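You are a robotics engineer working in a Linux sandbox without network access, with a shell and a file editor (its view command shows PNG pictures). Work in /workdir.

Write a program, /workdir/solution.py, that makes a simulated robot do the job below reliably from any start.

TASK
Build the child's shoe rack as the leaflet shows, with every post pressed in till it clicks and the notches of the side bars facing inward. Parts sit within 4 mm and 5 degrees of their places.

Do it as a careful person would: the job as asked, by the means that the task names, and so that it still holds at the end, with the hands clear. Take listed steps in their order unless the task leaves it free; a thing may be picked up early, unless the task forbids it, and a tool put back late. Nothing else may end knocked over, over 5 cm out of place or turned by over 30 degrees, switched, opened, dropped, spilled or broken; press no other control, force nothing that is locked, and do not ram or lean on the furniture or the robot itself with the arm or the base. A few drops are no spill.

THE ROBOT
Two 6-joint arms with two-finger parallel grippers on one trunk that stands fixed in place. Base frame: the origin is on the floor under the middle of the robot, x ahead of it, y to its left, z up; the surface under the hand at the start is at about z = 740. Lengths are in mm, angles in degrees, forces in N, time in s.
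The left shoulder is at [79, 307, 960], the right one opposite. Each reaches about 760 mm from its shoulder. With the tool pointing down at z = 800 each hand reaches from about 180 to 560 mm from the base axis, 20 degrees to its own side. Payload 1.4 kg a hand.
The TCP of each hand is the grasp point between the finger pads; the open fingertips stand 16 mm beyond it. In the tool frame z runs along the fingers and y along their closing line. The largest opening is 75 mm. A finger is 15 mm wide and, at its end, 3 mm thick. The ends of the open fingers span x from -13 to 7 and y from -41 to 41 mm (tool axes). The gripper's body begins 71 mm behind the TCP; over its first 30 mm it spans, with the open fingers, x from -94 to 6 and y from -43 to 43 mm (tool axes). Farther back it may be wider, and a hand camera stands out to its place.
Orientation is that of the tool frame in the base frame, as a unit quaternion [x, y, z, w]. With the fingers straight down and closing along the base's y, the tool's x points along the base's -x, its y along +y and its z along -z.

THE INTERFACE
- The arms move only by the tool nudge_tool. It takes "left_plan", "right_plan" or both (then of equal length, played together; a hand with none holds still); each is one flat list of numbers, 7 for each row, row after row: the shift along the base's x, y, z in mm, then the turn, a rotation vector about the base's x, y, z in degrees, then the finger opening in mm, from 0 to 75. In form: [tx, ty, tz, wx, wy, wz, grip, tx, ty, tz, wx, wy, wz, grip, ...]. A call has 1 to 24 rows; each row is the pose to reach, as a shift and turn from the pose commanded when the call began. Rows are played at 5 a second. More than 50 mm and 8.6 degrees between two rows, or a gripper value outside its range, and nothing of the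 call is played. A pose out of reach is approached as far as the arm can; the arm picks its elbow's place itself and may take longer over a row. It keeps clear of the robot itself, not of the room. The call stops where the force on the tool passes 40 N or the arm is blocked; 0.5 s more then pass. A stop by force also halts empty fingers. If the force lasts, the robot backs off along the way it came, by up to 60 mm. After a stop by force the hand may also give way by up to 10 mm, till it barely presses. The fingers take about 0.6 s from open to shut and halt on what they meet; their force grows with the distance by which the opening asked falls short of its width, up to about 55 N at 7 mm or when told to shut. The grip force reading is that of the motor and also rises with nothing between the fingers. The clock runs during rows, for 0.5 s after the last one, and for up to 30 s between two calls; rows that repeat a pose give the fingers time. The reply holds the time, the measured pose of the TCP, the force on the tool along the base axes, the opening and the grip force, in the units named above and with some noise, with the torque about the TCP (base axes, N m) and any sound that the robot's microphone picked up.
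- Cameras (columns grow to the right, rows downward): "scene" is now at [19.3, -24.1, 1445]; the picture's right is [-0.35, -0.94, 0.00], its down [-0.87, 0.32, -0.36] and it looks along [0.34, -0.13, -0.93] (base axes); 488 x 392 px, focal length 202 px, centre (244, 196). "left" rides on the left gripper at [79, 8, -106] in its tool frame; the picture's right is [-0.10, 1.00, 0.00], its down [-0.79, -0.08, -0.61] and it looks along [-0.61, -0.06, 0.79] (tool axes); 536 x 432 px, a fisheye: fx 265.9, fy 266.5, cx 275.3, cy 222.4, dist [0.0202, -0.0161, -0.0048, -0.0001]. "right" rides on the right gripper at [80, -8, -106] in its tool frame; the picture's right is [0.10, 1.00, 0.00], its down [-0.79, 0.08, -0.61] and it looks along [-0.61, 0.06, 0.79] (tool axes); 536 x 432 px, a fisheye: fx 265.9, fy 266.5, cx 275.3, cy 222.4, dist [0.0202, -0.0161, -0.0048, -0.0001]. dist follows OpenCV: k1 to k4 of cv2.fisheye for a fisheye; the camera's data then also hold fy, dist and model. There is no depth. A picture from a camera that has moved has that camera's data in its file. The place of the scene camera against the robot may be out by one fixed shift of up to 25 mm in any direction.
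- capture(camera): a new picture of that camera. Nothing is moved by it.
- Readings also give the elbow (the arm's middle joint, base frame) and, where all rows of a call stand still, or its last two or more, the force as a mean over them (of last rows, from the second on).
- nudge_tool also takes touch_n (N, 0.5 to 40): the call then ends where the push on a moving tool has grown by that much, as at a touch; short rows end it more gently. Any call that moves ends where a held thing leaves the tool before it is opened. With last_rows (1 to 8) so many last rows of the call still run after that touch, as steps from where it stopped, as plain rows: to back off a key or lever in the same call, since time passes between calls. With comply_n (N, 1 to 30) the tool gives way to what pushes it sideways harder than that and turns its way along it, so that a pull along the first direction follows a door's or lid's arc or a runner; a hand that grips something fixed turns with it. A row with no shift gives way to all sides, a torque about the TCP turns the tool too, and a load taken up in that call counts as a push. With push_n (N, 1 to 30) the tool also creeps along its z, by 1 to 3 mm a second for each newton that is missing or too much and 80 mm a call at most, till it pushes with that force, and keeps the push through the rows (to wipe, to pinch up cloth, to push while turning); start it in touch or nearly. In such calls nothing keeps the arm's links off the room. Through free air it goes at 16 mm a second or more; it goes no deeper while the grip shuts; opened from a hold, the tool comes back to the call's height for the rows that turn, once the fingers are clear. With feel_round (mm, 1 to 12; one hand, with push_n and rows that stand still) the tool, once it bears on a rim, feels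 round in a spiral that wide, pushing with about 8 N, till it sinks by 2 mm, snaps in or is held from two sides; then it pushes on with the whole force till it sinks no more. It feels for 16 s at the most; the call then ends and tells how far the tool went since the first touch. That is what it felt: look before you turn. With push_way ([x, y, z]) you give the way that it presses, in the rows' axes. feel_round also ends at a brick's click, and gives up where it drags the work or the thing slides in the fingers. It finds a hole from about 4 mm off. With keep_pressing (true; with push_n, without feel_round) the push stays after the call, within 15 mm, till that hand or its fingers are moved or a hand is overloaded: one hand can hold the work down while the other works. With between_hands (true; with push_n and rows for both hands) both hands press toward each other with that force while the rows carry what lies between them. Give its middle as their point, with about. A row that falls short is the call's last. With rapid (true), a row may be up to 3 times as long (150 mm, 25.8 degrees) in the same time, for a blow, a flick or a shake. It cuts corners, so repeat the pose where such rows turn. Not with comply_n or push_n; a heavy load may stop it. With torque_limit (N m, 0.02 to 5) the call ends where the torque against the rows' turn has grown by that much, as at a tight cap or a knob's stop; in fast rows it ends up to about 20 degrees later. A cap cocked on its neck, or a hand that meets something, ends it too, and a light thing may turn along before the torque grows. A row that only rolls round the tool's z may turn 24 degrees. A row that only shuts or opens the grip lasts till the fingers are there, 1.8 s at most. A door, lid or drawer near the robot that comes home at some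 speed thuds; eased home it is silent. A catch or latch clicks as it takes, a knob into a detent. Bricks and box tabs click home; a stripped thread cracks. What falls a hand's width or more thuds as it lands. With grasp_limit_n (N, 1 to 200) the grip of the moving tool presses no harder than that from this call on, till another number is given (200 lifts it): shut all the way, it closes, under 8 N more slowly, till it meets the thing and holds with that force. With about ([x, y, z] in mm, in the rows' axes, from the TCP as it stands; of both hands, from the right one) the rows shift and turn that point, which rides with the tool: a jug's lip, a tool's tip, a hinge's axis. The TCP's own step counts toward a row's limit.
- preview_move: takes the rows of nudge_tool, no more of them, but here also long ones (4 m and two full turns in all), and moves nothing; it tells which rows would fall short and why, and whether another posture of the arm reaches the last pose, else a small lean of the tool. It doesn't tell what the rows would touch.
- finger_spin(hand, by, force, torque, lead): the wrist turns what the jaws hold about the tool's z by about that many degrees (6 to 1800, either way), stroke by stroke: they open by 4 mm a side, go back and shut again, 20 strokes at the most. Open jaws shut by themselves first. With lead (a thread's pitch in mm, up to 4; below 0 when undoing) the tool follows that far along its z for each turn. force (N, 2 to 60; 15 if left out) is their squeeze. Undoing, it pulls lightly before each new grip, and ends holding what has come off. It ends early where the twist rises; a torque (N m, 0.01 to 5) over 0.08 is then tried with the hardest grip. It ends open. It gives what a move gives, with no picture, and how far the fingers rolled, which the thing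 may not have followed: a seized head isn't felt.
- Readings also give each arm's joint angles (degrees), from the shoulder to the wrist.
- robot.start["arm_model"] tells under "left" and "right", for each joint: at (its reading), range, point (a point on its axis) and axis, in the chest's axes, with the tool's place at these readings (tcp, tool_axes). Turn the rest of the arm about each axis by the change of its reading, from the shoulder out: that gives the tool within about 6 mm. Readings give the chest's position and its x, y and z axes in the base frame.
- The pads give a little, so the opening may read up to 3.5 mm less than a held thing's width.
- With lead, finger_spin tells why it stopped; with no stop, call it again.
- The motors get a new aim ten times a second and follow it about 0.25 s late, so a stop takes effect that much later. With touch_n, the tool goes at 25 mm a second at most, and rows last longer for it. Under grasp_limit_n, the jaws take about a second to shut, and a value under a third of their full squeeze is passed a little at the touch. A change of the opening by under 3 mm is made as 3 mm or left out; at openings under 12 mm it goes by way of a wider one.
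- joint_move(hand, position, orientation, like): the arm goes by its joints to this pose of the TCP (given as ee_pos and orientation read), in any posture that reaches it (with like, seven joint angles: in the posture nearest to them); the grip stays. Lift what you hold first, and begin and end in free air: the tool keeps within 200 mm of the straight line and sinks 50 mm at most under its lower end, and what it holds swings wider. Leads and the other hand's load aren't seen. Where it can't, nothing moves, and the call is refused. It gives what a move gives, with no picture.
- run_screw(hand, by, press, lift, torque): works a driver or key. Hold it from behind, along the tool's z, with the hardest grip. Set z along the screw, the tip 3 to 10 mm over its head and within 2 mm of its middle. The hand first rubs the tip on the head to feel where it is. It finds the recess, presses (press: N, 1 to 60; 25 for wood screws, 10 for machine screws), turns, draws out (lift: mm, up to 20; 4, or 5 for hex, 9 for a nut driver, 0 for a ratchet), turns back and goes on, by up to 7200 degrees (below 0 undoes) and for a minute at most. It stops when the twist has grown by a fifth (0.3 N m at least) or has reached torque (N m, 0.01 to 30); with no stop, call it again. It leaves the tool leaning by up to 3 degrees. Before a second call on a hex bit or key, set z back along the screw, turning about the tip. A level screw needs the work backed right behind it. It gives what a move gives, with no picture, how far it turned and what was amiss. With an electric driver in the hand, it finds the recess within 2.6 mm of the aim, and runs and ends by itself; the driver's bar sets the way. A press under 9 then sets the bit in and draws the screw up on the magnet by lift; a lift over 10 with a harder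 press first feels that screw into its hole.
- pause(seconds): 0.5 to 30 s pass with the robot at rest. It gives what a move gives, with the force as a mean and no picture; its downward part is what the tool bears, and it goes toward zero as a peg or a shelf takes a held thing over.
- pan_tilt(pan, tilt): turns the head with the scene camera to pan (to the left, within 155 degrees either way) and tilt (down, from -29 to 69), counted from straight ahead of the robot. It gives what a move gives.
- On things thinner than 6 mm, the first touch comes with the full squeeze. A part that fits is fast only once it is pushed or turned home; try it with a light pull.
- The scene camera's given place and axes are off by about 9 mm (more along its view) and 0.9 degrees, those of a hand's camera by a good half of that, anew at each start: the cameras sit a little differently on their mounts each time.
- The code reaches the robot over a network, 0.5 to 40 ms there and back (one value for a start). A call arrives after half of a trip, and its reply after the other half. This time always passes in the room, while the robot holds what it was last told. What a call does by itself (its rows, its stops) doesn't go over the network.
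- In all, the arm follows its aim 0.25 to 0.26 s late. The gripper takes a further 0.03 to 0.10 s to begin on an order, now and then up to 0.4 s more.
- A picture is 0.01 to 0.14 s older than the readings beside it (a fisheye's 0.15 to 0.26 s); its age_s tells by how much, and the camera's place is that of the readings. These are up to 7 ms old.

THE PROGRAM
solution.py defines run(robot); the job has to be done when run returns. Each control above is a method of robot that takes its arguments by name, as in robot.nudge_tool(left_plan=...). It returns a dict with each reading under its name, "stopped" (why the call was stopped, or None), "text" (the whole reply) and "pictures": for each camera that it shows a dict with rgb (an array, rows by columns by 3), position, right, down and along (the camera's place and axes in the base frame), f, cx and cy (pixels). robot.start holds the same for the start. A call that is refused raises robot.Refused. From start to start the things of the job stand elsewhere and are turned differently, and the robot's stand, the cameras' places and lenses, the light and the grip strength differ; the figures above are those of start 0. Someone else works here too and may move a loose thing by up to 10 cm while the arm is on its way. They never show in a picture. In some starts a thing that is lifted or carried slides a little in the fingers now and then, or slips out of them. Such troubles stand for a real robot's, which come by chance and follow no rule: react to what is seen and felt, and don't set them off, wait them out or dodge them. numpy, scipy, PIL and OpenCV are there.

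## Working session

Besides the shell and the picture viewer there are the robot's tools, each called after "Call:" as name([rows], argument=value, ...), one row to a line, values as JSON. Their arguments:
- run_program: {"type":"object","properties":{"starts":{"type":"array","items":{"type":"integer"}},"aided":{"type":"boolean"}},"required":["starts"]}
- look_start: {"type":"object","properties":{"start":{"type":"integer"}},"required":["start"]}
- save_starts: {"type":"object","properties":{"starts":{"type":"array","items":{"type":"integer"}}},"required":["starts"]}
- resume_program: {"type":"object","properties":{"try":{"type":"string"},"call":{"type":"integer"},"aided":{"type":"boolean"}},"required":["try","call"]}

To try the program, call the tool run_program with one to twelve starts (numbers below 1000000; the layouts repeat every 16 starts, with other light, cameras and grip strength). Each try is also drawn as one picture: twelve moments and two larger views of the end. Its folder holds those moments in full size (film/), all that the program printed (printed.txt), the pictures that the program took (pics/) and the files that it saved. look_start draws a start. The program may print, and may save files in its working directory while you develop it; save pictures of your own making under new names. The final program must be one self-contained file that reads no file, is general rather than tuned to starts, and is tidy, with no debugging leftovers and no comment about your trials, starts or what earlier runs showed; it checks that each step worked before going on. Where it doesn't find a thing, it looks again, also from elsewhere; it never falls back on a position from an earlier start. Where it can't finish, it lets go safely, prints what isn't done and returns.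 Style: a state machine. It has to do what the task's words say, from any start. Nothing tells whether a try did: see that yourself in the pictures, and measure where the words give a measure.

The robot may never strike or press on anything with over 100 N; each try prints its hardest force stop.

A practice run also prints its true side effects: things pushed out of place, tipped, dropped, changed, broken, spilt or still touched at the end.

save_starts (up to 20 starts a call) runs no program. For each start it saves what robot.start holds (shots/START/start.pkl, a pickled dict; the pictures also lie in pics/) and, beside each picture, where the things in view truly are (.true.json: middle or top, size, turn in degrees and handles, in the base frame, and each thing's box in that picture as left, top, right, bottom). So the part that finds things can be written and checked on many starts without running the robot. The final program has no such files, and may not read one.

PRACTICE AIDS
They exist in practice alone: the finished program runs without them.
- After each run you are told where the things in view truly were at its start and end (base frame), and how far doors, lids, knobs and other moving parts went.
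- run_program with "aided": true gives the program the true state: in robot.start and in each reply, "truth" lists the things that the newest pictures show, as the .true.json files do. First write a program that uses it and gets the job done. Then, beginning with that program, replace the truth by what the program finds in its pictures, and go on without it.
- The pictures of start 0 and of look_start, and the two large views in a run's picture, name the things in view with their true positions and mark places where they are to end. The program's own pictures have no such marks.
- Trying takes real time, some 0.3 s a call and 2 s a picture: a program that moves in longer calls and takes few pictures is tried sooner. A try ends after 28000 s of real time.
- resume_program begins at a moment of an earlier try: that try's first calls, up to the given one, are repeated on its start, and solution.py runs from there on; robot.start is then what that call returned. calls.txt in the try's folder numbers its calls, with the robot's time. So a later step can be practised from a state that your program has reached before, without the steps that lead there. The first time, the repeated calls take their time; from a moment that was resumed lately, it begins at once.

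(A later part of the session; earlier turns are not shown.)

```bash
cd /workdir && wc -l src/*.py && cat mk.sh && ls runs | tail -15 && cat src/h_job.py
```

```text
   230 src/a_geometry.py
   260 src/b_shapes.py
   221 src/c_belief.py
   595 src/d_sight.py
   145 src/e_room.py
   220 src/f_arm.py
   289 src/g_plan.py
   665 src/h_job.py
  2625 total
#!/bin/bash
# usage: mk.sh [snapshot to resume from]
cd /workdir
echo "RESUME = '$1'; STATES = 'survey choose review search pick carry hand_over set_down fit lay secure press check_bar check_rails recover finish'.split()" > dev/conf.py
python build.py solution.py dev/snap.py dev/conf.py dev/trace.py $2
024_start6
024_start7
024_start9
025_start0
025_start1
025_start10
025_start12
025_start2
025_start3
025_start4
025_start5
025_start6
025_start7
025_start8
025_start9
# ---------------------------------------------------------------- the job

FORCES = {POST: (16, 20, 24, 28), MIDDLE_BAR: (10,), TOP_BAR: (10,), RAIL: (4,)}
RAIL_ENTRY = turn("y", -90) @ at(6.5 - RAIL.length / 2, 0, 3) @ turn("y", -3) @ at(RAIL.length / 2) @ turn("y", 90)
PECKS = np.vstack([0 * UP, 3 * RING[[0, 12, 4, 16, 8, 20]]])


class Seat:
    """Where a part belongs on the shelf, and how deep it goes in. It is done once a click or a look has borne that out."""

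    def __init__(self, name, kind, T, depth):
        self.name, self.kind, self.pose, self.depth = name, kind, T, depth
        self.part, self.done = None, False
        self.tries = self.presses = self.relays = self.troubles = 0

    def empty(self):
        self.part, self.done, self.presses = None, False, 0


def leaflet():
    """The steps of the leaflet, each a list of seats. The shelf's x points to the robot's left, its y toward the robot."""
    steps = []
    for storey, (level, bar) in enumerate((("lower", MIDDLE_BAR), ("upper", TOP_BAR))):
        up = at(0, 0, storey * STOREY)
        sides, rows = (("left", 1), ("right", -1)), (("far", -1), ("middle", 0), ("near", 1))
        steps.append([Seat(f"{level} {row} {side} post", POST, up @ at(x * SOCKET_X, y * SOCKET_Y, POST_MIDDLE), 18)
                      for row, y in rows if y for side, x in sides])
        steps.append([Seat(f"{side} {bar.name}", bar, up @ at(x * SOCKET_X, 0, BAR_FOOT) @ turn("z", 90 + 90 * x), 18)
                      for side, x in sides])
        steps.append([Seat(f"{level} {row} rail", RAIL, up @ at(0, y * NOTCH_PITCH, RAIL_MIDDLE) @ turn("y", 90), 15)
                      for row, y in rows])
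    return steps


def feet(kind, T):
    """The lower end of an upright part, or both ends of a level one."""
    ends = apply(T, kind.ends)
    return ends[ends[:, 2] < ends[:, 2].min() + 50]


class Job:
    """The state machine. Each state is a method that returns the name of the next, or raises Trouble."""

    PATIENCE = 10
    PARKS = {"left": tool([300, 470, 1020], 35, 10), "right": tool([300, -470, 1020], -35, 10)}

    def __init__(self, robot):
        self.robot, self.belief, self.arms = robot, Belief(robot.start), {}
        self.room, self.sight = Room(self.belief), Sight(self.belief)
        self.planner = Planner(self.belief, self.room, self.sight, robot.start)
        for hand in HANDS:
            self.arms[hand] = Arm(robot, hand, self.belief, self.arms)
            self.sight.find_fingers(hand, [View(hand, robot.start["pictures"][hand])])
        self.steps = leaflet()
        self.seat, self.move, self.later_seat, self.stowed = self.steps[0][0], None, None, []
        self.zones, self.reviews = {}, []

    def run(self, state="survey"):
        while state:
            try:
                state = getattr(self, state)()
            except Trouble as trouble:
                print(f"{self.seat.name}, {state}: {trouble}")
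                if state in ("pick", "hand_over", "set_down", "fit", "lay"):
                    self.planner.shun(self.move, 6 if isinstance(trouble, NoWay) else 1)
                if state in ("fit", "lay", "secure", "press") and not isinstance(trouble, NoWay):
                    self.belief.shelf.misses = max(self.belief.shelf.misses, 1)
                self.seat.troubles += 1
                state = "finish" if self.seat.troubles > self.PATIENCE else "recover"

    # Getting about.

    def claim(self, hand, T, force=0):
        """The room that an arm needs at T; to press, it has to aim far below."""
        kin = self.belief.kin[hand]
        q = kin.inverse(T)
        bend = self.arms[hand].bend(q, T[:3, 3], -force * UP)
        return self.room.body(hand, q + np.outer([0, 0.35, 0.7, 1.05], bend), 40, self.belief.held(hand)).reshape(-1, 4)

    def reach(self, hand, T, opening=None, way=None, claim=None):
        """Takes a hand to T, exactly if the way in is given. The other hand makes room, also for what is claimed."""
        belief, arm, other = self.belief, self.arms[hand], OTHER[hand]
        q = arm.kin.inverse(T)
        if arm.kin.margin(q) < 1:
            raise NoWay("a pose is out of reach")
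        width = max(arm.width, opening or 0)
        may_park = not belief.held(other) and norm(between(belief.tool(other), self.PARKS[other])[:3]) > 60
        needed = np.vstack([self.claim(hand, T)] + ([] if claim is None else [claim]))
        crowded = may_park and ball_gaps(needed, self.room.body(other, belief.angles(other), WIDE)) < 20
        vias = None if crowded else self.room.route(hand, q, width)
        if vias is None and may_park and T is not self.PARKS[hand]:
            self.reach(other, self.PARKS[other])
        if vias is None:
            vias = self.room.route(hand, q, width)
        if vias is None:
            raise NoWay(f"the {hand} arm finds no free way")
        if opening:
            arm.opening = opening
        if way is None:
            arm.travel([*vias, q])
        else:
            arm.settle(T, way, vias)
        self.check_load(hand)

    def write_off(self, part):
        """The part is not where it was believed to be: it will have to be looked for."""
        for seat in itertools.chain(*self.steps):
            if seat.part is part:
                seat.empty()
        self.belief.lose(part)

    def check_load(self, hand):
        part = self.belief.held(hand)
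        if part and self.arms[hand].width < part.kind.width - 7:
            self.write_off(part)
            raise Trouble(f"the {part.kind.name} has slipped out of the fingers")

    def let_go(self, move, way):
        arm = self.arms[move.hand]
        arm.grip(move.opening)
        arm.withdraw(-way, HOVER)

    # Looking.

    def look(self, hand):
        """Takes a picture, corrects the belief by it, and looks in it for whatever is missing or has been moved."""
        belief = self.belief
        self.arms[hand].wait()
        view = self.sight.view(hand, self.robot.capture(camera=hand)["pictures"][hand])
        self.sight.follow_known(view)
        self.sight.discover(view, (self.room.window - 480, self.room.window + 10))
        for thing in belief.known():
            if thing.misses >= (3 if thing.seen else 1) and thing.kind.width and not (thing.built or thing.hand):
                self.write_off(thing)
        if self.room.low is not None:
            self.room.take_stock()
        return view

    def look_at(self, hand, points, distance, **wishes):
        T = self.planner.lookout(hand, points, distance, **wishes)
        if T is None:
            return None
        try:
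            self.reach(hand, T, WIDE)
        except NoWay:
            return None
        return self.look(hand)

    def look_over(self, hand, zone):
        """Looks at a patch of the table, each time from another side."""
        points = np.array([[min(zone[0] + x, self.room.window), zone[1] + y, TABLE + 20]
                           for x in (-110, 0, 110) for y in (-110, 0, 110)])
        view = self.look_at(hand, points, 330, unlike=self.zones[zone])
        self.zones[zone].append(self.belief.camera(hand)[:3, 3])
        return view

    def misfit(self, part, place):
        """From each foot of a part to where it belongs."""
        gaps = feet(part.kind, place)[None] - feet(part.kind, self.belief.where(part))[:, None]
        return gaps[np.arange(len(gaps)), norm(gaps).argmin(1)]

    def unsure(self, part, axes=slice(0, 2)):
        """How well the feet of a part are known against the shelf, in mm: sideways unless other axes are named."""
        T = self.belief.where(part)
        doubt = self.belief.doubt(part, self.belief.thing_moves(self.belief.shelf))
        return max(np.sqrt(np.diag(carried(doubt, T, at(*foot)))[axes].sum()) for foot in feet(part.kind, T))

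    def watch(self, hand, part, **wishes):
        """The hand looks at the feet of a post or bar, and at what bears them, from the side: along the jaws if it is held."""
        T = self.belief.where(part)
        across = self.belief.tool(part.hand)[:3, 1] if part.hand else T[:3, 0]
        rises, distance = ((-25, 0, 15), 210) if part.kind is POST else ((-100, -25, 0, 15), 240)
        points = np.vstack([feet(part.kind, T) + rise * UP for rise in rises])
        return self.look_at(hand, points, distance, across=across, part=part, **wishes)

    def poll_rails(self, seats):
        """For both halves of the rail in each seat, the sum of what views from several sides say for and against it."""
        belief, eyes, votes = self.belief, [], np.zeros((len(seats), 2))
        for rise, hand in itertools.product((0.9, 0.65, 2.5, 1.2), HANDS):
            halves = [[apply(belief.shelf.pose @ seat.pose, np.outer([50, 140], way)) for way in (UP, -UP)] for seat in seats]
            points = np.array(halves)[(votes > -0.5) & (votes < 0.1)].reshape(-1, 3)
            if not len(points):
                break
            view = self.look_at(hand, points, 250, across=3 * unit(belief.shelf.pose[:3, 1] + rise * UP), unlike=eyes)
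            eyes.append(belief.camera(hand)[:3, 3])
            if view and not belief.shelf.misses:
                votes += [self.sight.vote_on_rail(view, seat.part, belief.shelf.pose @ seat.pose) for seat in seats]
        return votes

    # Taking hold.

    def take_hold(self, move):
        """Comes up to a part, looks whether it still is where it was, and grips it."""
        belief, arm, part = self.belief, self.arms[move.hand], move.part
        way = way_in(move.action, move.tool)
        T = moved_with(part.kind, move.place, belief.where(part), move.tool)
        claim = self.claim(move.hand, T, FORCES[part.kind][-1] * (move.action == "press"))
        self.reach(move.hand, shifted(T, -HOVER * way), move.opening, way, claim)
        if not part.base:
            self.belief.unsettle(part)
        seen = part.seen
        self.look(move.hand)
        if part.pose is not None and part.seen == seen and (part.misses or not part.built):
            self.reach(move.hand, shifted(T, -(HOVER + 35) * way), way=way)
            self.look(move.hand)
        if part.pose is None or part.misses:
            if part.pose is not None and not part.hand and not self.belief.shelf.misses:
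                self.write_off(part)
            raise Trouble(f"the {part.kind.name} is not where it was")
        before, T = T, moved_with(part.kind, move.place, belief.where(part), move.tool)
        if norm(between(before, T) * [1, 1, 1, 60, 60, 60]) > 22:
            raise Trouble(f"the {part.kind.name} has been moved")
        for _ in range(3):
            arm.settle(T, way)
            if norm(between(belief.tool(move.hand), T)[:3]) < 2.5:
                break
        arm.grip(0)
        if arm.width < part.kind.width - 7:
            self.let_go(move, way)
            if part.built:
                self.write_off(part)
            raise Trouble(f"the fingers missed the {part.kind.name}")

    def lay_in_jaws(self, part):
        """The jaws have squared the part up, unless their opening shows that it sits askew."""
        across = np.abs(part.pose[1, :3])
        width = part.kind.width if part.kind.round or across[0] > across[2] else 25.3
        if self.arms[part.hand].width < width - 0.3:
            self.belief.clamp(part)
        else:
            self.belief.loosen(part, self.belief.tool(part.hand), spread(2.5, 4))
            self.look(part.hand)

    # Putting in.

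    def goal(self, place, shift):
        """The pose of the hand that brings its part to a shifted place, both given in the shelf's axes."""
        move, place = self.move, self.belief.shelf.pose @ shifted(place, shift)
        return moved_with(move.part.kind, move.tool @ move.part.pose, place, move.tool)

    def come_over(self, place):
        """Brings the held part over its seat and looks at the rack from that hand. Returns the room that the arm needs."""
        move, seat = self.move, self.seat
        claim = self.claim(move.hand, self.goal(seat.pose, 0), FORCES[seat.kind][-1])
        self.reach(move.hand, self.goal(place, (seat.depth + 28) * UP), way=-UP, claim=claim)
        self.belief.unsettle(move.part)
        self.belief.unsettle(self.belief.shelf, 0.4)
        self.look(move.hand)
        return claim

    def check_goal(self):
        move, T = self.move, self.goal(self.seat.pose, 0)
        if self.belief.shelf.misses:
            raise Trouble("the shelf is not where it was")
        cost = self.planner.rate(move.hand, T[None], move.opening, "fit", move.part)[0]
        if norm(between(move.tool, T)[:3]) > 25 or np.isinf(cost):
            raise Trouble(f"the {move.part.kind.name} or the shelf has moved")

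    def hover(self, place, height, good, lined_up=False):
        """Settles at a height over a place till the held part is in line with it, to about so many mm."""
        hand, part = self.move.hand, self.move.part
        for again in range(4):
            off = norm(self.misfit(part, self.belief.shelf.pose @ place)[:, :2]).max()
            if (again or lined_up) and off < good + 0.15 * again:
                break
            self.arms[hand].settle(self.goal(place, height * UP), -UP)
            self.check_load(hand)

    def height(self):
        """How far the held part is above its seat, on the whole."""
        return -self.misfit(self.move.part, self.belief.shelf.pose @ self.seat.pose)[:, 2].mean()

    def lower(self, place, height):
        """Lowers the held part from a height into its seat; whether it went in. A post first feels for its socket."""
        arm, seat = self.arms[self.move.hand], self.seat
        if seat.kind is POST:
            arm.glide(self.goal(place, (seat.depth - 10) * UP), -UP, height - seat.depth + 10, 4.5)
            height = seat.depth - 10
            if self.height() > height + 5:
                return False
        arm.glide(self.goal(place, -0.5 * UP), -UP, height, 4.5)
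        if seat.kind is POST:
            return arm.clicks or self.height() < 7
        return self.is_seen_in() or self.push_on(8) or self.push_on(14)

    def push_on(self, force):
        """Pushes a bar that has caught on its way down the posts; whether that brings it home."""
        belief, arm = self.belief, self.arms[self.move.hand]
        gaps = self.misfit(self.move.part, belief.shelf.pose @ self.seat.pose)
< truncated lines 320-395 >
...re(camera="scene")["pictures"]["scene"])
            self.sight.discover(overview, (150, 700))
            if belief.shelf.pose is not None:
                break
        else:
            raise Trouble("the shelf is not to be seen")
        room.window, room.leaflet_end = self.sight.back_of_table(overview) + [-15, 15]
        x, y = belief.shelf.pose[:2, 3]
        zones = [(x, y + 130), (x - 90, y + 330), (x + 100, y + 330), (x, y - 130), (x - 60, y - 330), (x + 60, y - 330),
                 (x, y + 500), (x - 130, y), (x + 130, y)]
        self.zones = {zone: [] for zone in zones}
        for hand, tour in (("left", zones[:3]), ("right", zones[3:6])):
            views = [view for view in (self.look_over(hand, zone) for zone in tour) if view]
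            if not views or not self.sight.find_fingers(hand, views):
                raise Trouble(f"the {hand} camera doesn't make out its fingers")
        for zone in zones[6:] + zones[:3]:
            if len(belief.known()) < len(KIT):
                self.look_over("left" if zone[1] >= y else "right", zone)
        if any(store.pose is None for store in belief.of(*STORES)):
            raise Trouble("the post block or the rail holder is not to be seen")
        room.window, room.leaflet_end = self.sight.back_of_table(overview) + [-8, 8]
        room.take_stock()
        return "choose"

    def choose(self):
        """Picks the next seat in the leaflet's order, and the part and hand for it."""
        if self.room.low is None:
            return "survey"
        if self.belief.shelf.misses:
            return "review"
        if any(self.belief.held(hand) for hand in HANDS):
            return "carry"
        seats = next((left for left in ([s for s in step if not s.done] for step in self.steps) if left), None)
        if not seats:
            return "finish"
        self.seat = min(seats, key=lambda seat: (seat.part is None) != (seat.kind is RAIL))
        self.planner.whim, self.planner.daring = 0.7 * min(self.seat.troubles, 3), max(self.seat.troubles - 2, 0)
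        if any(t.pose is None and t.searches < 2 for t in self.belief.things):
            return "search"
        if self.seat.part:
            return {POST: "press", RAIL: "check_rails"}.get(self.seat.kind, "check_bar")
        self.later_seat, self.move = self.rescue() or (None, None)
        if self.move:
            return "pick"
        parts = self.loose(self.seat.kind)
        parts = [part for part in parts if part.base is self.belief.shelf] or parts
        if not parts:
            return "search"
        surcharges = self.planner.standing_aside(parts, self.loose(MIDDLE_BAR)) if self.seat.kind is POST else None
        self.seat, self.move = self.planner.pick(parts, seats if self.seat.kind in BARS else [self.seat], surcharges)[0]
        if np.isinf(self.move.cost):
            if any(t.pose is None for t in self.belief.of(self.seat.kind)):
                return "search"
            raise Trouble(f"no hand can bring a {self.seat.kind.name} there")
        return "pick"

    def review(self):
        """Looks at the shelf from above, where it may have been pushed."""
        shelf = self.belief.shelf
        free = [hand for hand in HANDS if not self.belief.held(hand)]
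        hand = free[len(self.reviews) % len(free)]
        self.belief.unsettle(shelf, 2)
        points = apply(shelf.pose, [(1.2 * x, 1.5 * y, 20) for x, y in SOCKETS + [(0, 0)]])
        self.look_at(hand, points, 350, unlike=self.reviews[-4:])
        self.reviews.append(self.belief.camera(hand)[:3, 3])
        if shelf.misses:
            raise Trouble("the shelf is not where it was")
        return "choose"

    def search(self):
        """Looks over the table for a missing part, first where it was last seen."""
        part = min((t for t in self.belief.things if t.pose is None), key=lambda t: t.searches)
        part.searches += 1
        self.seat.troubles += part.searches % 4 == 0
        if self.seat.troubles > self.PATIENCE:
            raise Trouble(f"no {self.seat.kind.name} is to be found")
        self.zones.setdefault(tuple(part.last_seen), [])
        zone = min(self.zones, key=lambda z: norm(z - part.last_seen) + 130 * len(self.zones[z]))
        self.look_over("left" if zone[1] + 30 * (-1) ** part.searches > 0 else "right", zone)
        return "choose"

    def pick(self):
        move = self.move
        self.take_hold(move)
        store = move.part.base
        self.belief.hand_to(move.part, move.hand)
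        if store:
            self.belief.unsettle(store, 0.6)
        self.arms[move.hand].withdraw(UP, HOVER)
        self.check_load(move.hand)
        self.lay_in_jaws(move.part)
        return "carry"

    def carry(self):
        part = next(self.belief.held(hand) for hand in HANDS if self.belief.held(hand))
        if part.kind is self.seat.kind:
            self.move = self.planner.carry(part, self.seat)
        else:
            self.move = self.planner.stow(part, self.later_seat, self.future_of(part.kind)[1])
        if np.isinf(self.move.cost):
            self.lay_aside(part)
            raise Trouble(f"the {part.kind.name} is held so that it can't be fitted")
        self.seat.relays += self.move.action != "fit"
        if self.seat.relays > 6:
            self.seat.relays -= 3
            raise Trouble(f"the {part.kind.name} is passed on again and again")
        return "lay" if self.move.action == "fit" and part.kind is RAIL else self.move.action

    def hand_over(self):
        move, part = self.move, self.move.part
        self.reach(move.hand, move.tool)
        self.belief.unsettle(part)
        self.look(move.hand)
        self.take_hold(move.partner)
        self.belief.hand_to(part, move.partner.hand)
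        self.let_go(move, way_in("meet", move.tool))
        self.check_load(move.partner.hand)
        self.lay_in_jaws(part)
        return "carry"

    def set_down(self):
        """Stands a bar on the table, to take it anew with another grasp or hand."""
        belief, move, part = self.belief, self.move, self.move.part
        self.reach(move.hand, shifted(move.tool, HOVER * UP), way=-UP, claim=self.claim(move.hand, move.tool))
        self.belief.unsettle(part)
        self.look(move.hand)
        T = shifted(move.place @ inv(part.pose), -UP)
        if self.room.clearance(move.hand, belief.kin[move.hand].inverse(T), move.opening) < -4:
            raise Trouble("the bar has slid in the fingers")
        self.arms[move.hand].settle(T, -UP)
        belief.put(part, move.place, spread([2, 2, 0.2], [0.2, 0.2, 2]), belief.shelf)
        part.base = None
        self.let_go(move, way_in("pick", move.tool))
        return "choose"

    def fit(self):
        """Lines the held post or bar up over its seat by both cameras, and lowers it in; if need be, a little aside."""
        move, seat, part = self.move, self.seat, self.move.part
        claim, watcher, eyes = self.come_over(seat.pose), OTHER[move.hand], []
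        for _ in range(3):
            seen = part.seen
            self.watch(watcher, part, unlike=eyes, avoid=claim)
            eyes.append(self.belief.camera(watcher)[:3, 3])
            if part.seen > seen and self.unsure(part) < 1.6 and self.unsure(part, [2]) < 3:
                break
        if self.unsure(part) > 2.8 + 0.5 * seat.troubles:
            raise Trouble(f"the {part.kind.name} and its seat are not seen well enough")
        self.check_goal()
        height = seat.depth + np.clip(4 + 2 * self.unsure(part, [2]), 7, 15)
        self.hover(seat.pose, height, 1.0)
        self.belief.unsettle(part, 0.3)
        self.look(move.hand)
        self.look(watcher)
        self.arms[move.hand].take_clicks()
        seat.tries += 1
        for peck in PECKS if part.kind is POST else [PECKS[max(seat.tries - 2, 0) % len(PECKS)]]:
            self.hover(shifted(seat.pose, peck), height, 1.0, not peck.any())
            if self.lower(shifted(seat.pose, peck), height):
                return "secure"
            self.arms[move.hand].withdraw(UP, height - self.height() + 8)
            self.belief.unsettle(part, 0.5)
            self.look(watcher)
        raise Trouble(f"the {part.kind.name} doesn't go in")

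    def lay(self):
        """A rail goes in with one end first, slides on till that end touches the back of its notch, and is then levelled."""
        seat, arm = self.seat, self.arms[self.move.hand]
        place = shifted(seat.pose, 1.3 * PECKS[max(seat.tries - 1, 0) % len(PECKS)])
        entry, height = place @ RAIL_ENTRY, seat.depth + 11
        self.come_over(entry)
        self.check_goal()
        self.hover(entry, height, 2.0)
        seat.tries += 1
        arm.glide(self.goal(entry, -0.5 * UP), -UP, height, 4.5)
        arm.shove(self.goal(entry, [-12, 0, 0]))
        arm.shove(self.goal(place, [-4, 0, -2]))
        if self.height() > 11:
            raise Trouble("the rail doesn't go in")
        arm.shove(self.goal(place, [-1, 0, 2]))
        return "secure"

    def secure(self):
        """The part is in its seat: it is pressed home, and the hand lets go."""
        belief, move, seat, part = self.belief, self.move, self.seat, self.move.part
        if part.kind is not RAIL:
            self.push_home(move.hand)
        if part.kind is POST and not seat.done and (seat.tries < 3 or not self.is_seen_in()):
            seat.empty()
            belief.unsettle(part, 2)
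            raise Trouble("the post hasn't clicked")
        belief.put(part, belief.shelf.pose @ seat.pose, SEATED, belief.shelf)
        seat.part, part.built, part.side = part, True, 9
        self.planner.shunned.clear()
        self.let_go(move, way_in("pick", move.tool))
        belief.unsettle(belief.shelf, 1 if part.kind is RAIL else 0.5)
        return "choose"

    def press(self):
        """Takes hold of a post that has not clicked, or of a bar that stands too high, and presses it again."""
        seat = self.seat
        if seat.presses >= 3:
            print(f"{seat.name}: pressed three times, but it is not sure that it is home")
            seat.done = True
            return "choose"
        move = self.move = self.planner.easiest(seat.part, "press")
        if np.isinf(move.cost):
            raise Trouble("no hand can press it")
        self.take_hold(move)
        self.push_home(move.hand)
        self.let_go(move, -UP)
        return "choose"

    def check_bar(self):
        """Measures whether a bar has sunk all the way onto both its posts."""
        belief, seat, bar = self.belief, self.seat, self.seat.part
        belief.put(bar, belief.shelf.pose @ seat.pose, spread([1, 1, 4], [2, 1, 0.5]), belief.shelf)
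        watcher, eyes = OTHER[self.move.hand], []
        self.look(watcher)
        for hand in (watcher, OTHER[watcher], watcher):
            high = self.misfit(bar, belief.shelf.pose @ seat.pose)[:, 2].min() < -3
            if bar.misses or self.unsure(bar, [2]) > 1.5 or high:
                self.watch(hand, bar, unlike=eyes)
                eyes.append(belief.camera(hand)[:3, 3])
        if bar.misses > 2 and not belief.shelf.misses:
            self.write_off(bar)
            raise Trouble(f"the {bar.kind.name} is not on its posts")
        if high:
            return "press"
        belief.put(bar, belief.shelf.pose @ seat.pose, SEATED, belief.shelf)
        seat.done = True
        return "choose"

    def check_rails(self):
        """Looks whether the rails lie in their notches. One that rides on a bar, or is gone, is to be laid anew."""
        belief = self.belief
        seats = [seat for step in self.steps if self.seat in step for seat in step if not seat.done]
        astray = []
        for seat, (left, right) in zip(seats, self.poll_rails(seats) < -0.35):
            seat.done = not (left or right) or seat.tries > 3
            if not seat.done:
                lean, rail = int(left) - int(right), seat.part
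                place = shifted(seat.pose, [4 * lean, 0, 12 - 5 * abs(lean)]) @ turn("y", -2.5 * lean)
                belief.put(rail, belief.shelf.pose @ place, spread([2.5, 5, 2], [1.8, 1, 0.1]), belief.shelf)
                rail.built = False
                seat.empty()
                astray.append(seat)
            elif left or right:
                print(f"{seat.name}: laid several times, but it is not sure that it lies in its notches")
        if astray:
            self.seat = astray[0]
            for hand in HANDS:
                self.look(hand)
            raise Trouble("the rail doesn't lie in its notches")
        return "choose"

    def recover(self):
        """Frees the hands from wherever they are, so that the job can be planned anew."""
        for hand, arm in self.arms.items():
            self.check_load(hand)
            part = self.belief.held(hand)
            if not part and arm.opening == 0:
                arm.grip(max(36, arm.width + 20))
            gap = self.room.clearance(hand, self.belief.angles(hand), arm.width, part)
            if gap < 10:
                near_other = gap < self.room.clearance(hand, self.belief.angles(hand), arm.width, part, alone=True)
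                with contextlib.suppress(Trouble):
                    arm.withdraw(-self.belief.tool(hand)[:3, 2] if near_other else UP, 45)
        return "choose"

    def lay_aside(self, part):
        """Lowers a held part onto a free place on the table, and lets go."""
        hand, room = part.hand, self.room
        kin = self.belief.kin[hand]
        for x, y, azimuth, tilt in self.planner.random.uniform([*room.low, -90, 0], [*room.high, 90, 45], (400, 4)):
            T = tool([x, y, TABLE], azimuth, tilt)
            balls = np.vstack([moved_balls(T @ part.pose, part.kind.balls), moved_balls(T, hand_balls(40)[0])])
            T = shifted(T, (TABLE + 2 - np.min(balls[:, 2] - balls[:, 3])) * UP)
            q = kin.inverse(np.array([shifted(T, rise * UP) for rise in (0, 15, HOVER)]))
            if kin.margin(q).min() > 8 and room.clearance(hand, q[1:], 40, part, alone=True).min() > 14:
                self.reach(hand, shifted(T, HOVER * UP), way=-UP, claim=self.claim(hand, T))
                self.arms[hand].settle(T, -UP)
                self.write_off(part)
                self.let_go(Move(0, "set_down", hand, part, None, T, 40), -UP)
                return

    def finish(self):
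        """Puts down what is still held, takes the hands away and says what is not done."""
        for hand in HANDS:
            try:
                self.recover()
                if self.belief.held(hand):
                    self.lay_aside(self.belief.held(hand))
                self.reach(hand, self.PARKS[hand])
            except Trouble as trouble:
                print(f"the {hand} hand is not parked: {trouble}")
        missing = [seat.name for step in self.steps for seat in step if not seat.done]
        print("Not done: " + ", ".join(missing) if missing else "The rack is built.")


def run(robot):
    Job(robot).run()
```

```bash
cd /workdir && sed -n 316,398p src/h_job.py
```

```text
            print(f"{seat.name}: {trouble}")
        seat.done = arm.take_clicks() > 0 and seat.kind is POST
        arm.relax(q)
        self.belief.unsettle(self.belief.shelf, 0.7)

    # Thinking ahead.

    def future_of(self, kind):
        """The seats for a kind of bar; and which seats will be filled, and which loose kinds used up, by its turn."""
        step = next(i for i, step in enumerate(self.steps) if step[0].kind is kind)
        filled = [seat for seat in itertools.chain(*self.steps[:step]) if not seat.part]
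        return self.steps[step], (filled, (POST, MIDDLE_BAR) if kind is TOP_BAR else ())

    def loose(self, *kinds):
        return [t for t in self.belief.of(*kinds) if t.pose is not None and not t.built]

    def rescue(self):
        """A seat and a move that takes up its bar ahead of its turn, or None.

        A bar is moved if the growing rack would put it out of reach, or if, once its posts are in,
        it would have to be set down and taken anew.
        """
        for kind in BARS:
            bars, (seats, future) = self.loose(kind), self.future_of(kind)
            due = future[0] == self.steps[self.steps.index(seats) - 1]
            with self.room.foreseen(*future):
                later = [self.planner.easiest(bar, "pick").cost for bar in bars if future[0]]
            urgent = [bar for bar, cost in zip(bars, later) if self.stowed.count(bar) < 3
                      and (due or cost > self.planner.easiest(bar, "pick").cost + 5)]
            with self.room.foreseen(*future):
                plans = self.planner.pick(bars, seats) if urgent else ()
            for seat, plan in plans:
                if plan.part in urgent and plan.cost > self.planner.CHEAP:
                    move = self.planner.stow(plan.part, seat, future)
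                    if move.cost < plan.cost + (1.5 if due else -3):
                        self.stowed.append(plan.part)
                        return seat, move
        return None

    # The states.

    def survey(self):
        """Finds the shelf from the head, then the other things and the arms' errors from the hands."""
        belief, room = self.belief, self.room
        for hand in HANDS:
            self.reach(hand, self.PARKS[hand], WIDE)
        for head in (None, (0, 58), (-15, 66), (15, 50)):
            if head:
                self.robot.pan_tilt(pan=head[0], tilt=head[1])
            overview = self.sight.view("scene", self.robot.capture(camera="scene")["pictures"]["scene"])
            self.sight.discover(overview, (150, 700))
            if belief.shelf.pose is not None:
                break
        else:
            raise Trouble("the shelf is not to be seen")
        room.window, room.leaflet_end = self.sight.back_of_table(overview) + [-15, 15]
        x, y = belief.shelf.pose[:2, 3]
        zones = [(x, y + 130), (x - 90, y + 330), (x + 100, y + 330), (x, y - 130), (x - 60, y - 330), (x + 60, y - 330),
                 (x, y + 500), (x - 130, y), (x + 130, y)]
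        self.zones = {zone: [] for zone in zones}
        for hand, tour in (("left", zones[:3]), ("right", zones[3:6])):
            views = [view for view in (self.look_over(hand, zone) for zone in tour) if view]
            if not views or not self.sight.find_fingers(hand, views):
                raise Trouble(f"the {hand} camera doesn't make out its fingers")
        for zone in zones[6:] + zones[:3]:
            if len(belief.known()) < len(KIT):
                self.look_over("left" if zone[1] >= y else "right", zone)
        if any(store.pose is None for store in belief.of(*STORES)):
            raise Trouble("the post block or the rail holder is not to be seen")
        room.window, room.leaflet_end = self.sight.back_of_table(overview) + [-8, 8]
        room.take_stock()
        return "choose"

    def choose(self):
        """Picks the next seat in the leaflet's order, and the part and hand for it."""
        if self.room.low is None:
            return "survey"
        if self.belief.shelf.misses:
            return "review"
        if any(self.belief.held(hand) for hand in HANDS):
            return "carry"
        seats = next((left for left in ([s for s in step if not s.done] for step in self.steps) if left), None)
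        if not seats:
```

```bash
cd /workdir && cat src/g_plan.py
```

```text
# ---------------------------------------------------------------- choosing grasps, relays and viewpoints

Grasp = collections.namedtuple("Grasp", "pose opening cost firm")
Move = collections.namedtuple("Move", "cost action hand part place tool opening partner", defaults=[None])
HOVER = 55.0
SPINS = np.array([turn("z", angle) for angle in range(0, 360, 15)])


def pinch(point, azimuth, tilt, depth):
    """A hand that has the point on the middle line of its pads, this far beyond the TCP."""
    return tool(point, azimuth, tilt) @ at(6 - 0.4 * depth, 0, -depth)


def rod_grasps(opening, rows):
    return [Grasp(flip @ pinch([0, 0, along], 0, tilt, depth), opening, cost, True)
            for along, tilt, depth, cost in rows for flip in (np.eye(4), turn("y", 180))]


def bar_grasps(opening, rows):
    return [Grasp(turn("z", side) @ at(0, 0, 21) @ turn("y", roll) @ pinch([0, along, 0], 90, tilt, depth), opening, cost, not roll)
            for along, tilt, roll, depth, cost in rows for side in (0, 180)]


BAR_GRASPS = bar_grasps(38, [
    (0, 0, 0, 4, 0.1), (0, 15, 0, 4, 0), (0, 30, 0, 4, 0.3), (0, 45, 0, 4, 1), (0, -15, 0, 4, 0.6),
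    (-21, 0, 0, 4, 0.8), (-21, 30, 0, 4, 0.8), (21, 0, 0, 4, 0.8), (-46, 15, 0, 4, 2), (-46, 45, 0, 4, 3.5),
    *[(along, tilt, 0, 8, 1.2) for along in (-21, 0, 21) for tilt in (-20, -10, 0)], (33, -8, 0, 8, 2), (33, 8, 0, 8, 2),
    *[(0, tilt, side * roll, 9, roll / 6) for tilt in (0, 20) for roll in (15, 26, 37) for side in (-1, 1)]])
BAR_GRASPS += bar_grasps(27, [(along, tilt, 0, 10, 3.5) for along in (-21, 0, 21) for tilt in (-15, 10)])
BAR_GRASPS += bar_grasps(46, [(along, tilt, roll, 9, 2) for along, tilt in ((-50, 35), (50, -20), (-50, 0)) for roll in (-90, 90, 180)])
GRASPS = {
    POST: rod_grasps(36, [(42, 30, 0, 0), (42, 43, 0, 0.5), (42, 15, 0, 0.8), (33, 62, 9, 3), (33, 90, 9, 5),
                          (-33, 90, 9, 5), (33, -55, 9, 4)]),
    RAIL: rod_grasps(30, [(0, 90, 6, 0), (0, 70, 6, 0.5), (0, 110, 6, 0.5), (45, 90, 6, 1), (45, 70, 6, 1.3),
                          (-45, 90, 6, 1), (0, 90, 10.5, 1.5), (45, 80, 10.5, 2.5), (-45, 90, 10.5, 2.5)]),
    MIDDLE_BAR: BAR_GRASPS, TOP_BAR: BAR_GRASPS}


def moved_with(kind, old, new, T):
    """Pose T, moved as a part has moved from old to new; a rod's turn about itself or end for end doesn't count."""
    if kind.round:
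        a, b = old[:3, 2], new[:3, 2]
        new = pose(aligned(a, np.sign(a @ b) * b)[:3, :3] @ old[:3, :3], new[:3, 3])
    return new @ inv(old) @ T


def way_in(purpose, T):
    """The direction in which a hand comes to its pose."""
    if purpose == "meet":
        return T[..., :3, 2]
    across = T[..., :3, 1] * (purpose == "pick")
    return unit(across * across[..., 2:] - UP)


class Planner:
    """Rates hand poses by reach and clearance, and finds the cheapest chain of grasps that brings a part to its seat."""

    RELAY, CHEAP = {"hand_over": 3.0, "set_down": 4.0}, 4.5

    def __init__(self, belief, room, sight, start):
        self.belief, self.room, self.sight = belief, room, sight
        self.random, self.shunned = np.random.default_rng(2), []
        self.whim = self.daring = 0.0
        self.fields = {hand: View(hand, start["pictures"][hand]) for hand in HANDS}
        for hand, field in self.fields.items():
            field.cover_hand(MOUNTS[hand], WIDE)
            field.open = cv2.erode(field.open, np.ones((21, 21)))

    def shun(self, move, cost):
        """Hand poses like those of a move that has failed cost more from now on."""
        self.shunned += [(m.hand, m.tool, cost) for m in (move, move.partner) if m]

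    def rate(self, hand, T, opening, purpose, part):
        """The cost of each pose in an array: infinite if the hand can't come to it."""
        kin = self.belief.kin[hand]
        q = kin.inverse(np.array([shifted(T, -d * way_in(purpose, T)) for d in (0, 0.4 * HOVER, HOVER + 10)]))
        margin = kin.margin(q).min(0)
        cost = np.where(margin > 5, (np.maximum(22 - margin, 0) / 9) ** 2, np.inf)
        if purpose != "meet":
            cost[T[:, 2, 2] > -0.25] = np.inf
        i = np.flatnonzero(np.isfinite(cost))
        if len(i):
            gaps = self.room.clearance(hand, q[:, i], opening, ignore=[part], alone=True)
            gap = np.minimum(gaps.min(0), gaps[-1] - 6)
            cost[i] += np.where(gap > -self.daring, (np.maximum(12 - gap, 0) / 6) ** 2 + 10 * (gap < 0), np.inf)
            cost[i] += (np.maximum(22 - gaps[-1], 0) / 9) ** 2
            lever = kin.jacobian(q[0, i], T[i, :3, 3])[:, 2]
            give = np.sum(lever ** 2 / Arm.STIFFNESS, 1)
            cost[i] += (give / 5.5) ** 3 * (1 if purpose == "press" else 0.3) + 0.3 * (q[0, i, 5] / 1.5) ** 2
            if purpose == "press":
                aim = q[0, i] - 24 * lever / Arm.STIFFNESS
                cost[i] += 12 * ((kin.margin(aim) < 0) | (self.room.own_gap(self.room.body(hand, aim, opening)) < 0))
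            if part.kind.round:
                cost[i] += (1 if purpose == "meet" else 12) * T[i, 2, 1] ** 2
        for _, failed, penalty in (entry for entry in self.shunned if entry[0] == hand):
            cost += penalty * np.exp(-np.sum(((T - failed)[:, :3] / [0.5, 0.5, 0.5, 50]) ** 2, (1, 2)))
        return cost + self.whim * self.random.random(len(cost))

    def options(self, hand, part, grasps, places, purpose):
        """For each place of a part and each grasp: the cost and pose of the hand, a rod being turned as suits best."""
        spins = SPINS if part.kind.round else SPINS[:1]
        T = np.array(places)[:, None, None] @ spins @ np.array([g.pose for g in grasps])[:, None]
        cost, openings = np.zeros(T.shape[:3]), np.array([g.opening for g in grasps])
        for opening in set(openings):
            some = T[:, openings == opening]
            cost[:, openings == opening] = self.rate(hand, some.reshape(-1, 4, 4), opening, purpose, part).reshape(some.shape[:3])
        return cost.min(2), np.take_along_axis(T, cost.argmin(2)[:, :, None, None, None], 2)[:, :, 0]

    def stations(self, kind):
        """Poses in the air at which a part may go from hand to hand."""
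        level = aligned(kind.axis, np.array([0, 1.0, 0])) @ at(*-kind.shape.ball[:3])
        yaws, rolls = ((0, -25, 25), [0]) if kind.round else ([0], range(0, 360, 30))
        return [at(x, 0, z) @ turn("z", yaw + end) @ turn("y", roll) @ level for x, z in ((300, 1080), (380, 1060), (350, 1150))
                for yaw in yaws for end in (0, 180) for roll in rolls]

    def spots(self, part):
        """Poses for a bar on the table, with free room round them; rods would roll away."""
        if part.kind.round:
            return []
        low, high = self.room.low + 20, self.room.high - 20
        steps = np.arange(2500)[:, None] * [0.81917, 0.67104, 0.5497] + self.whim
        places = np.r_[low, 0] + steps % 1 * np.r_[high - low, 360]
        places = np.array([at(x, y, TABLE) @ turn("z", angle) @ part.kind.rests[0] for x, y, angle in places])
        balls = moved_balls(places, part.kind.balls)
        inside = np.all((balls[..., :2] > low) & (balls[..., :2] < high), (1, 2))
        return places[inside][self.room.distance(balls[inside] + [0, 0, 14, 0], [part]).min(1) > 13][:300]

    @staticmethod
    def apart(kind, grasps):
        """For each two grasps: nothing if both hands fit on the part at once, else infinity."""
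        hands = np.array([moved_balls(g.pose, hand_balls(g.opening + 10)[0]) for g in grasps])
        if kind.round:
            hands[..., 0], hands[..., 1] = norm(hands[..., :2]), 0
        return np.array([np.where(ball_gaps(hands, balls) > 14, 0, np.inf) for balls in hands])

    def relays(self, part, grasps, value, wanted, spots):
        """Lowers the value of each grasp where another hand or a spot on the table helps.

        Returns the first moves of these ways, and the cost of going on from each spot.
        Of the awkward grasps, only the wanted ones are followed up on the table.
        """
        moves, onward, price = {}, np.zeros(0), np.array([g.cost for g in grasps])
        stations, apart = self.stations(part.kind), self.apart(part.kind, grasps)
        air = {hand: self.options(hand, part, grasps, stations, "meet") for hand in HANDS}
        used = {hand: np.flatnonzero(wanted[hand] | (price < 1)) for hand in HANDS}
        table = {hand: self.options(hand, part, [grasps[g] for g in used[hand]], spots, "pick") for hand in HANDS if len(spots)}
        for _, hand in itertools.product(range(2), HANDS):
            other = OTHER[hand]
            total = air[hand][0][:, :, None] + apart + (air[other][0] + price + value[other])[:, None] + self.RELAY["hand_over"]
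            for g in np.flatnonzero(total.min((0, 2)) < value[hand]):
                s, k = np.unravel_index(total[:, g].argmin(), total[:, g].shape)
                T, value[hand][g] = air[hand][1][s, g], total[s, g, k]
                place = T @ inv(grasps[g].pose)
                partner = Move(0, "meet", other, part, place, air[other][1][s, k], grasps[k].opening + 10)
                moves[hand, g] = Move(total[s, g, k], "hand_over", hand, part, place, T, grasps[g].opening + 10, partner)
            if table:
                onward = np.min([(table[h][0] + (price + value[h])[used[h]]).min(1) for h in HANDS], 0)
                total = table[hand][0] + onward[:, None] + self.RELAY["set_down"]
                for g, costs, tools in zip(used[hand], total.T, table[hand][1].swapaxes(0, 1)):
                    s = costs.argmin()
                    if costs[s] < value[hand][g]:
                        value[hand][g] = costs[s]
                        moves[hand, g] = Move(costs[s], "set_down", hand, part, spots[s], tools[s], grasps[g].opening)
        return moves, onward

    def seatings(self, part, grasps, seat):
        """For each hand and grasp, the cost of bringing the part home; and the moves that do it."""
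        place, value, moves = self.belief.shelf.pose @ seat.pose, {}, {}
        places = [place, place @ turn("y", 180)][:1 + part.kind.round]
        for hand in HANDS:
            cost, T = self.options(hand, part, grasps, places, "press" if part.kind is POST else "fit")
            value[hand] = cost.min(0) + [0 if g.firm else np.inf for g in grasps]
            for g, end in enumerate(cost.argmin(0)):
                moves[hand, g] = Move(value[hand][g], "fit", hand, part, place, T[end, g], grasps[g].opening)
        return value, moves

    def pick(self, parts, seats, surcharges=None):
        """Shares the parts out among the seats: pairs of a seat and the move that takes up its part, the cheapest first."""
        grasps = GRASPS[parts[0].kind]
        price = np.array([g.cost for g in grasps])
        picks = {hand: [self.options(hand, part, grasps, [part.pose], "pick") for part in parts] for hand in HANDS}
        costs = np.array([[cost[0] + price for cost, _ in picks[hand]] for hand in HANDS])
        costs += 0 if surcharges is None else surcharges[:, None]
        wanted = dict(zip(HANDS, np.isfinite(costs).any(1)))
        values = [self.seatings(parts[0], grasps, seat)[0] for seat in seats]
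        for with_help in (False, True):
            for value in values if with_help else ():
                self.relays(parts[0], grasps, value, wanted, self.spots(parts[0]))
            totals = np.array([[costs[h] + value[hand] for h, hand in enumerate(HANDS)] for value in values])
            plans = []
            for s, p in zip(*linear_sum_assignment(totals.min((1, 3)).clip(max=100))):
                h, g = np.unravel_index(totals[s, :, p].argmin(), totals[s, :, p].shape)
                T = picks[HANDS[h]][p][1][0, g]
                plans.append((seats[s], Move(totals[s, h, p, g], "pick", HANDS[h], parts[p], parts[p].pose, T, grasps[g].opening)))
            if max(move.cost for _, move in plans) < self.CHEAP:
                break
        return sorted(plans, key=lambda plan: plan[1].cost)

    def carry(self, part, seat):
        """The best next move for a held part."""
        grasps = [self.present_grasp(part)] + GRASPS[part.kind]
        value, moves = self.seatings(part, grasps, seat)
        if value[part.hand][0] > self.CHEAP:
            wanted = {hand: np.arange(len(grasps)) < (hand == part.hand) for hand in HANDS}
            moves.update(self.relays(part, grasps, value, wanted, self.spots(part))[0])
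        return moves[part.hand, 0]

    @staticmethod
    def present_grasp(part):
        return Grasp(inv(part.pose), 46 if part.kind in BARS else GRASPS[part.kind][0].opening, np.inf, True)

    def holds(self, part, purpose):
        """Each grasp of a part where it is, for each hand, with the move that takes it."""
        grasps = GRASPS[part.kind]
        for hand in HANDS:
            cost, T = self.options(hand, part, grasps, [part.pose], purpose)
            for g, grasp in enumerate(grasps):
                yield grasp, Move(cost[0, g] + grasp.cost, purpose, hand, part, part.pose, T[0, g], grasp.opening)

    def easiest(self, part, purpose):
        return min((move for _, move in self.holds(part, purpose)), key=lambda move: move.cost)

    def standing_aside(self, posts, bars):
        """For each loose post, a surcharge unless it is among those that most keep a hand from one of the bars."""
        gaps = np.full(len(posts), 20.0)
        for bar in bars:
            with self.room.foreseen((), (POST,)):
                move = self.easiest(bar, "pick")
            if self.easiest(bar, "pick").cost > move.cost + 3:
                q = self.belief.kin[move.hand].inverse(np.array([shifted(move.tool, rise * UP) for rise in (0, 25, HOVER)]))
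                body = self.room.body(move.hand, q, move.opening).reshape(-1, 4)
                gaps = np.minimum(gaps, [ball_gaps(moved_balls(post.pose, POST.balls), body) for post in posts])
        return np.minimum((gaps - gaps.min()) / 2, 10)

    def stow(self, bar, seat, future):
        """The next move toward standing a bar where it is easy to bring to its seat in the future."""
        grasps, moves = GRASPS[bar.kind], [Move(np.inf, "set_down", bar.hand, bar, None, None, 0)]
        with self.room.foreseen(future[0], ()):
            spots = self.spots(bar)
        with self.room.foreseen(*future):
            onward = self.relays(bar, grasps, self.seatings(bar, grasps, seat)[0], dict.fromkeys(HANDS, False), spots)[1]
        if bar.hand:
            holds = [(self.present_grasp(bar), moves[0]._replace(cost=0))]
        else:
            holds = sorted(self.holds(bar, "pick"), key=lambda hold: hold[1].cost)[:12]
        for grasp, move in holds if len(spots) else ():
            cost, T = self.options(move.hand, bar, [grasp], spots, "pick")
            total = move.cost + self.RELAY["set_down"] + cost[:, 0] + onward
            s = total.argmin()
            move = move._replace(place=spots[s], tool=T[s, 0], opening=grasp.opening) if bar.hand else move
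            moves.append(move._replace(cost=total[s]))
        return min(moves, key=lambda move: move.cost)

    def lookout(self, hand, points, distance, across=None, unlike=(), avoid=None, part=None):
        """A pose from which the hand's camera has the points in plain view, if possible along a given line.

        It keeps off grazing views, which glare; and near the points, the outline of a given part is to stand out.
        """
        belief, kin, count, centre = self.belief, self.belief.kin[hand], 4000, points.mean(0)
        azimuth, tilt, right, down, far = self.random.uniform([-150, -15, -0.7, -0.8, 0.75], [150, 65, 0.7, 0.2, 1.5], (count, 5)).T
        T = np.tile(np.eye(4), (count, 1, 1))
        T[:, :3, :3] = Rotation.from_euler("ZY", np.c_[azimuth, 180 - tilt], degrees=True).as_matrix()
        seen_at = apply(MOUNTS[hand], unit(np.c_[right, down, np.ones(count)]) * distance * far[:, None])
        T[:, :3, 3] = centre - (T[:, :3, :3] @ seen_at[..., None])[..., 0]
        T[0] = belief.tool(hand)
        q, cameras = kin.inverse(T), T @ MOUNTS[hand]
        P, rays = apply(np.linalg.inv(cameras), points), centre - cameras[:, :3, 3]
        shown = self.fields[hand].shows(P)
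        score = -1.5 * np.abs(np.log(norm(rays) / distance)) + 0.8 * unit(P)[..., 2].min(1)
        score += 2 * np.abs(unit(rays) @ across) if across is not None else -unit(rays)[:, 2]
        score -= (np.maximum(unit(rays)[:, 2] + 0.35, 0) / 0.22) ** 2
        score -= sum(1.5 * np.exp(-norm(cameras[:, :3, 3] - eye) / 90) for eye in unlike)
        score -= 0.15 * np.nan_to_num(norm(q - belief.angles(hand))) + 1e3 * (kin.margin(q) < 10)
        score -= np.nan_to_num(np.maximum(q[:, 4] / DEG - 125, 0) / 20) ** 2
        order = np.argsort(-score - 4 * shown.mean(1))[:500]
        order = order[score[order] > -100]
        if len(order) and avoid is not None:
            order = order[ball_gaps(self.room.body(hand, q[order], WIDE), avoid) > 35]
        order = order[self.room.clearance(hand, q[order], WIDE) > 25][:30] if len(order) else order
        for i in order:
            surroundings = self.sight.surroundings(hand, [part], cameras[i])
            shown[i] &= self.sight.unhidden(P[i] * 0.95, P[i] * 0.95, None, *surroundings)
            if part:
                X = belief.where(part)
                outline = self.sight.outline(self.fields[hand], part.kind, inv(cameras[i]) @ X, surroundings)[0]
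                outline = outline[norm(apply(X, outline)[:, None] - points).min(1) < 40]
                ends = part.kind.round * np.sum(np.abs(outline[:, 2]) >= part.kind.length / 2)
                score[i] += 3 * np.tanh(len(outline) / 25) + 2 * np.tanh(ends / 3)
        return T[order[np.argmax(score[order] + 4 * shown[order].mean(1))]] if len(order) else None
```

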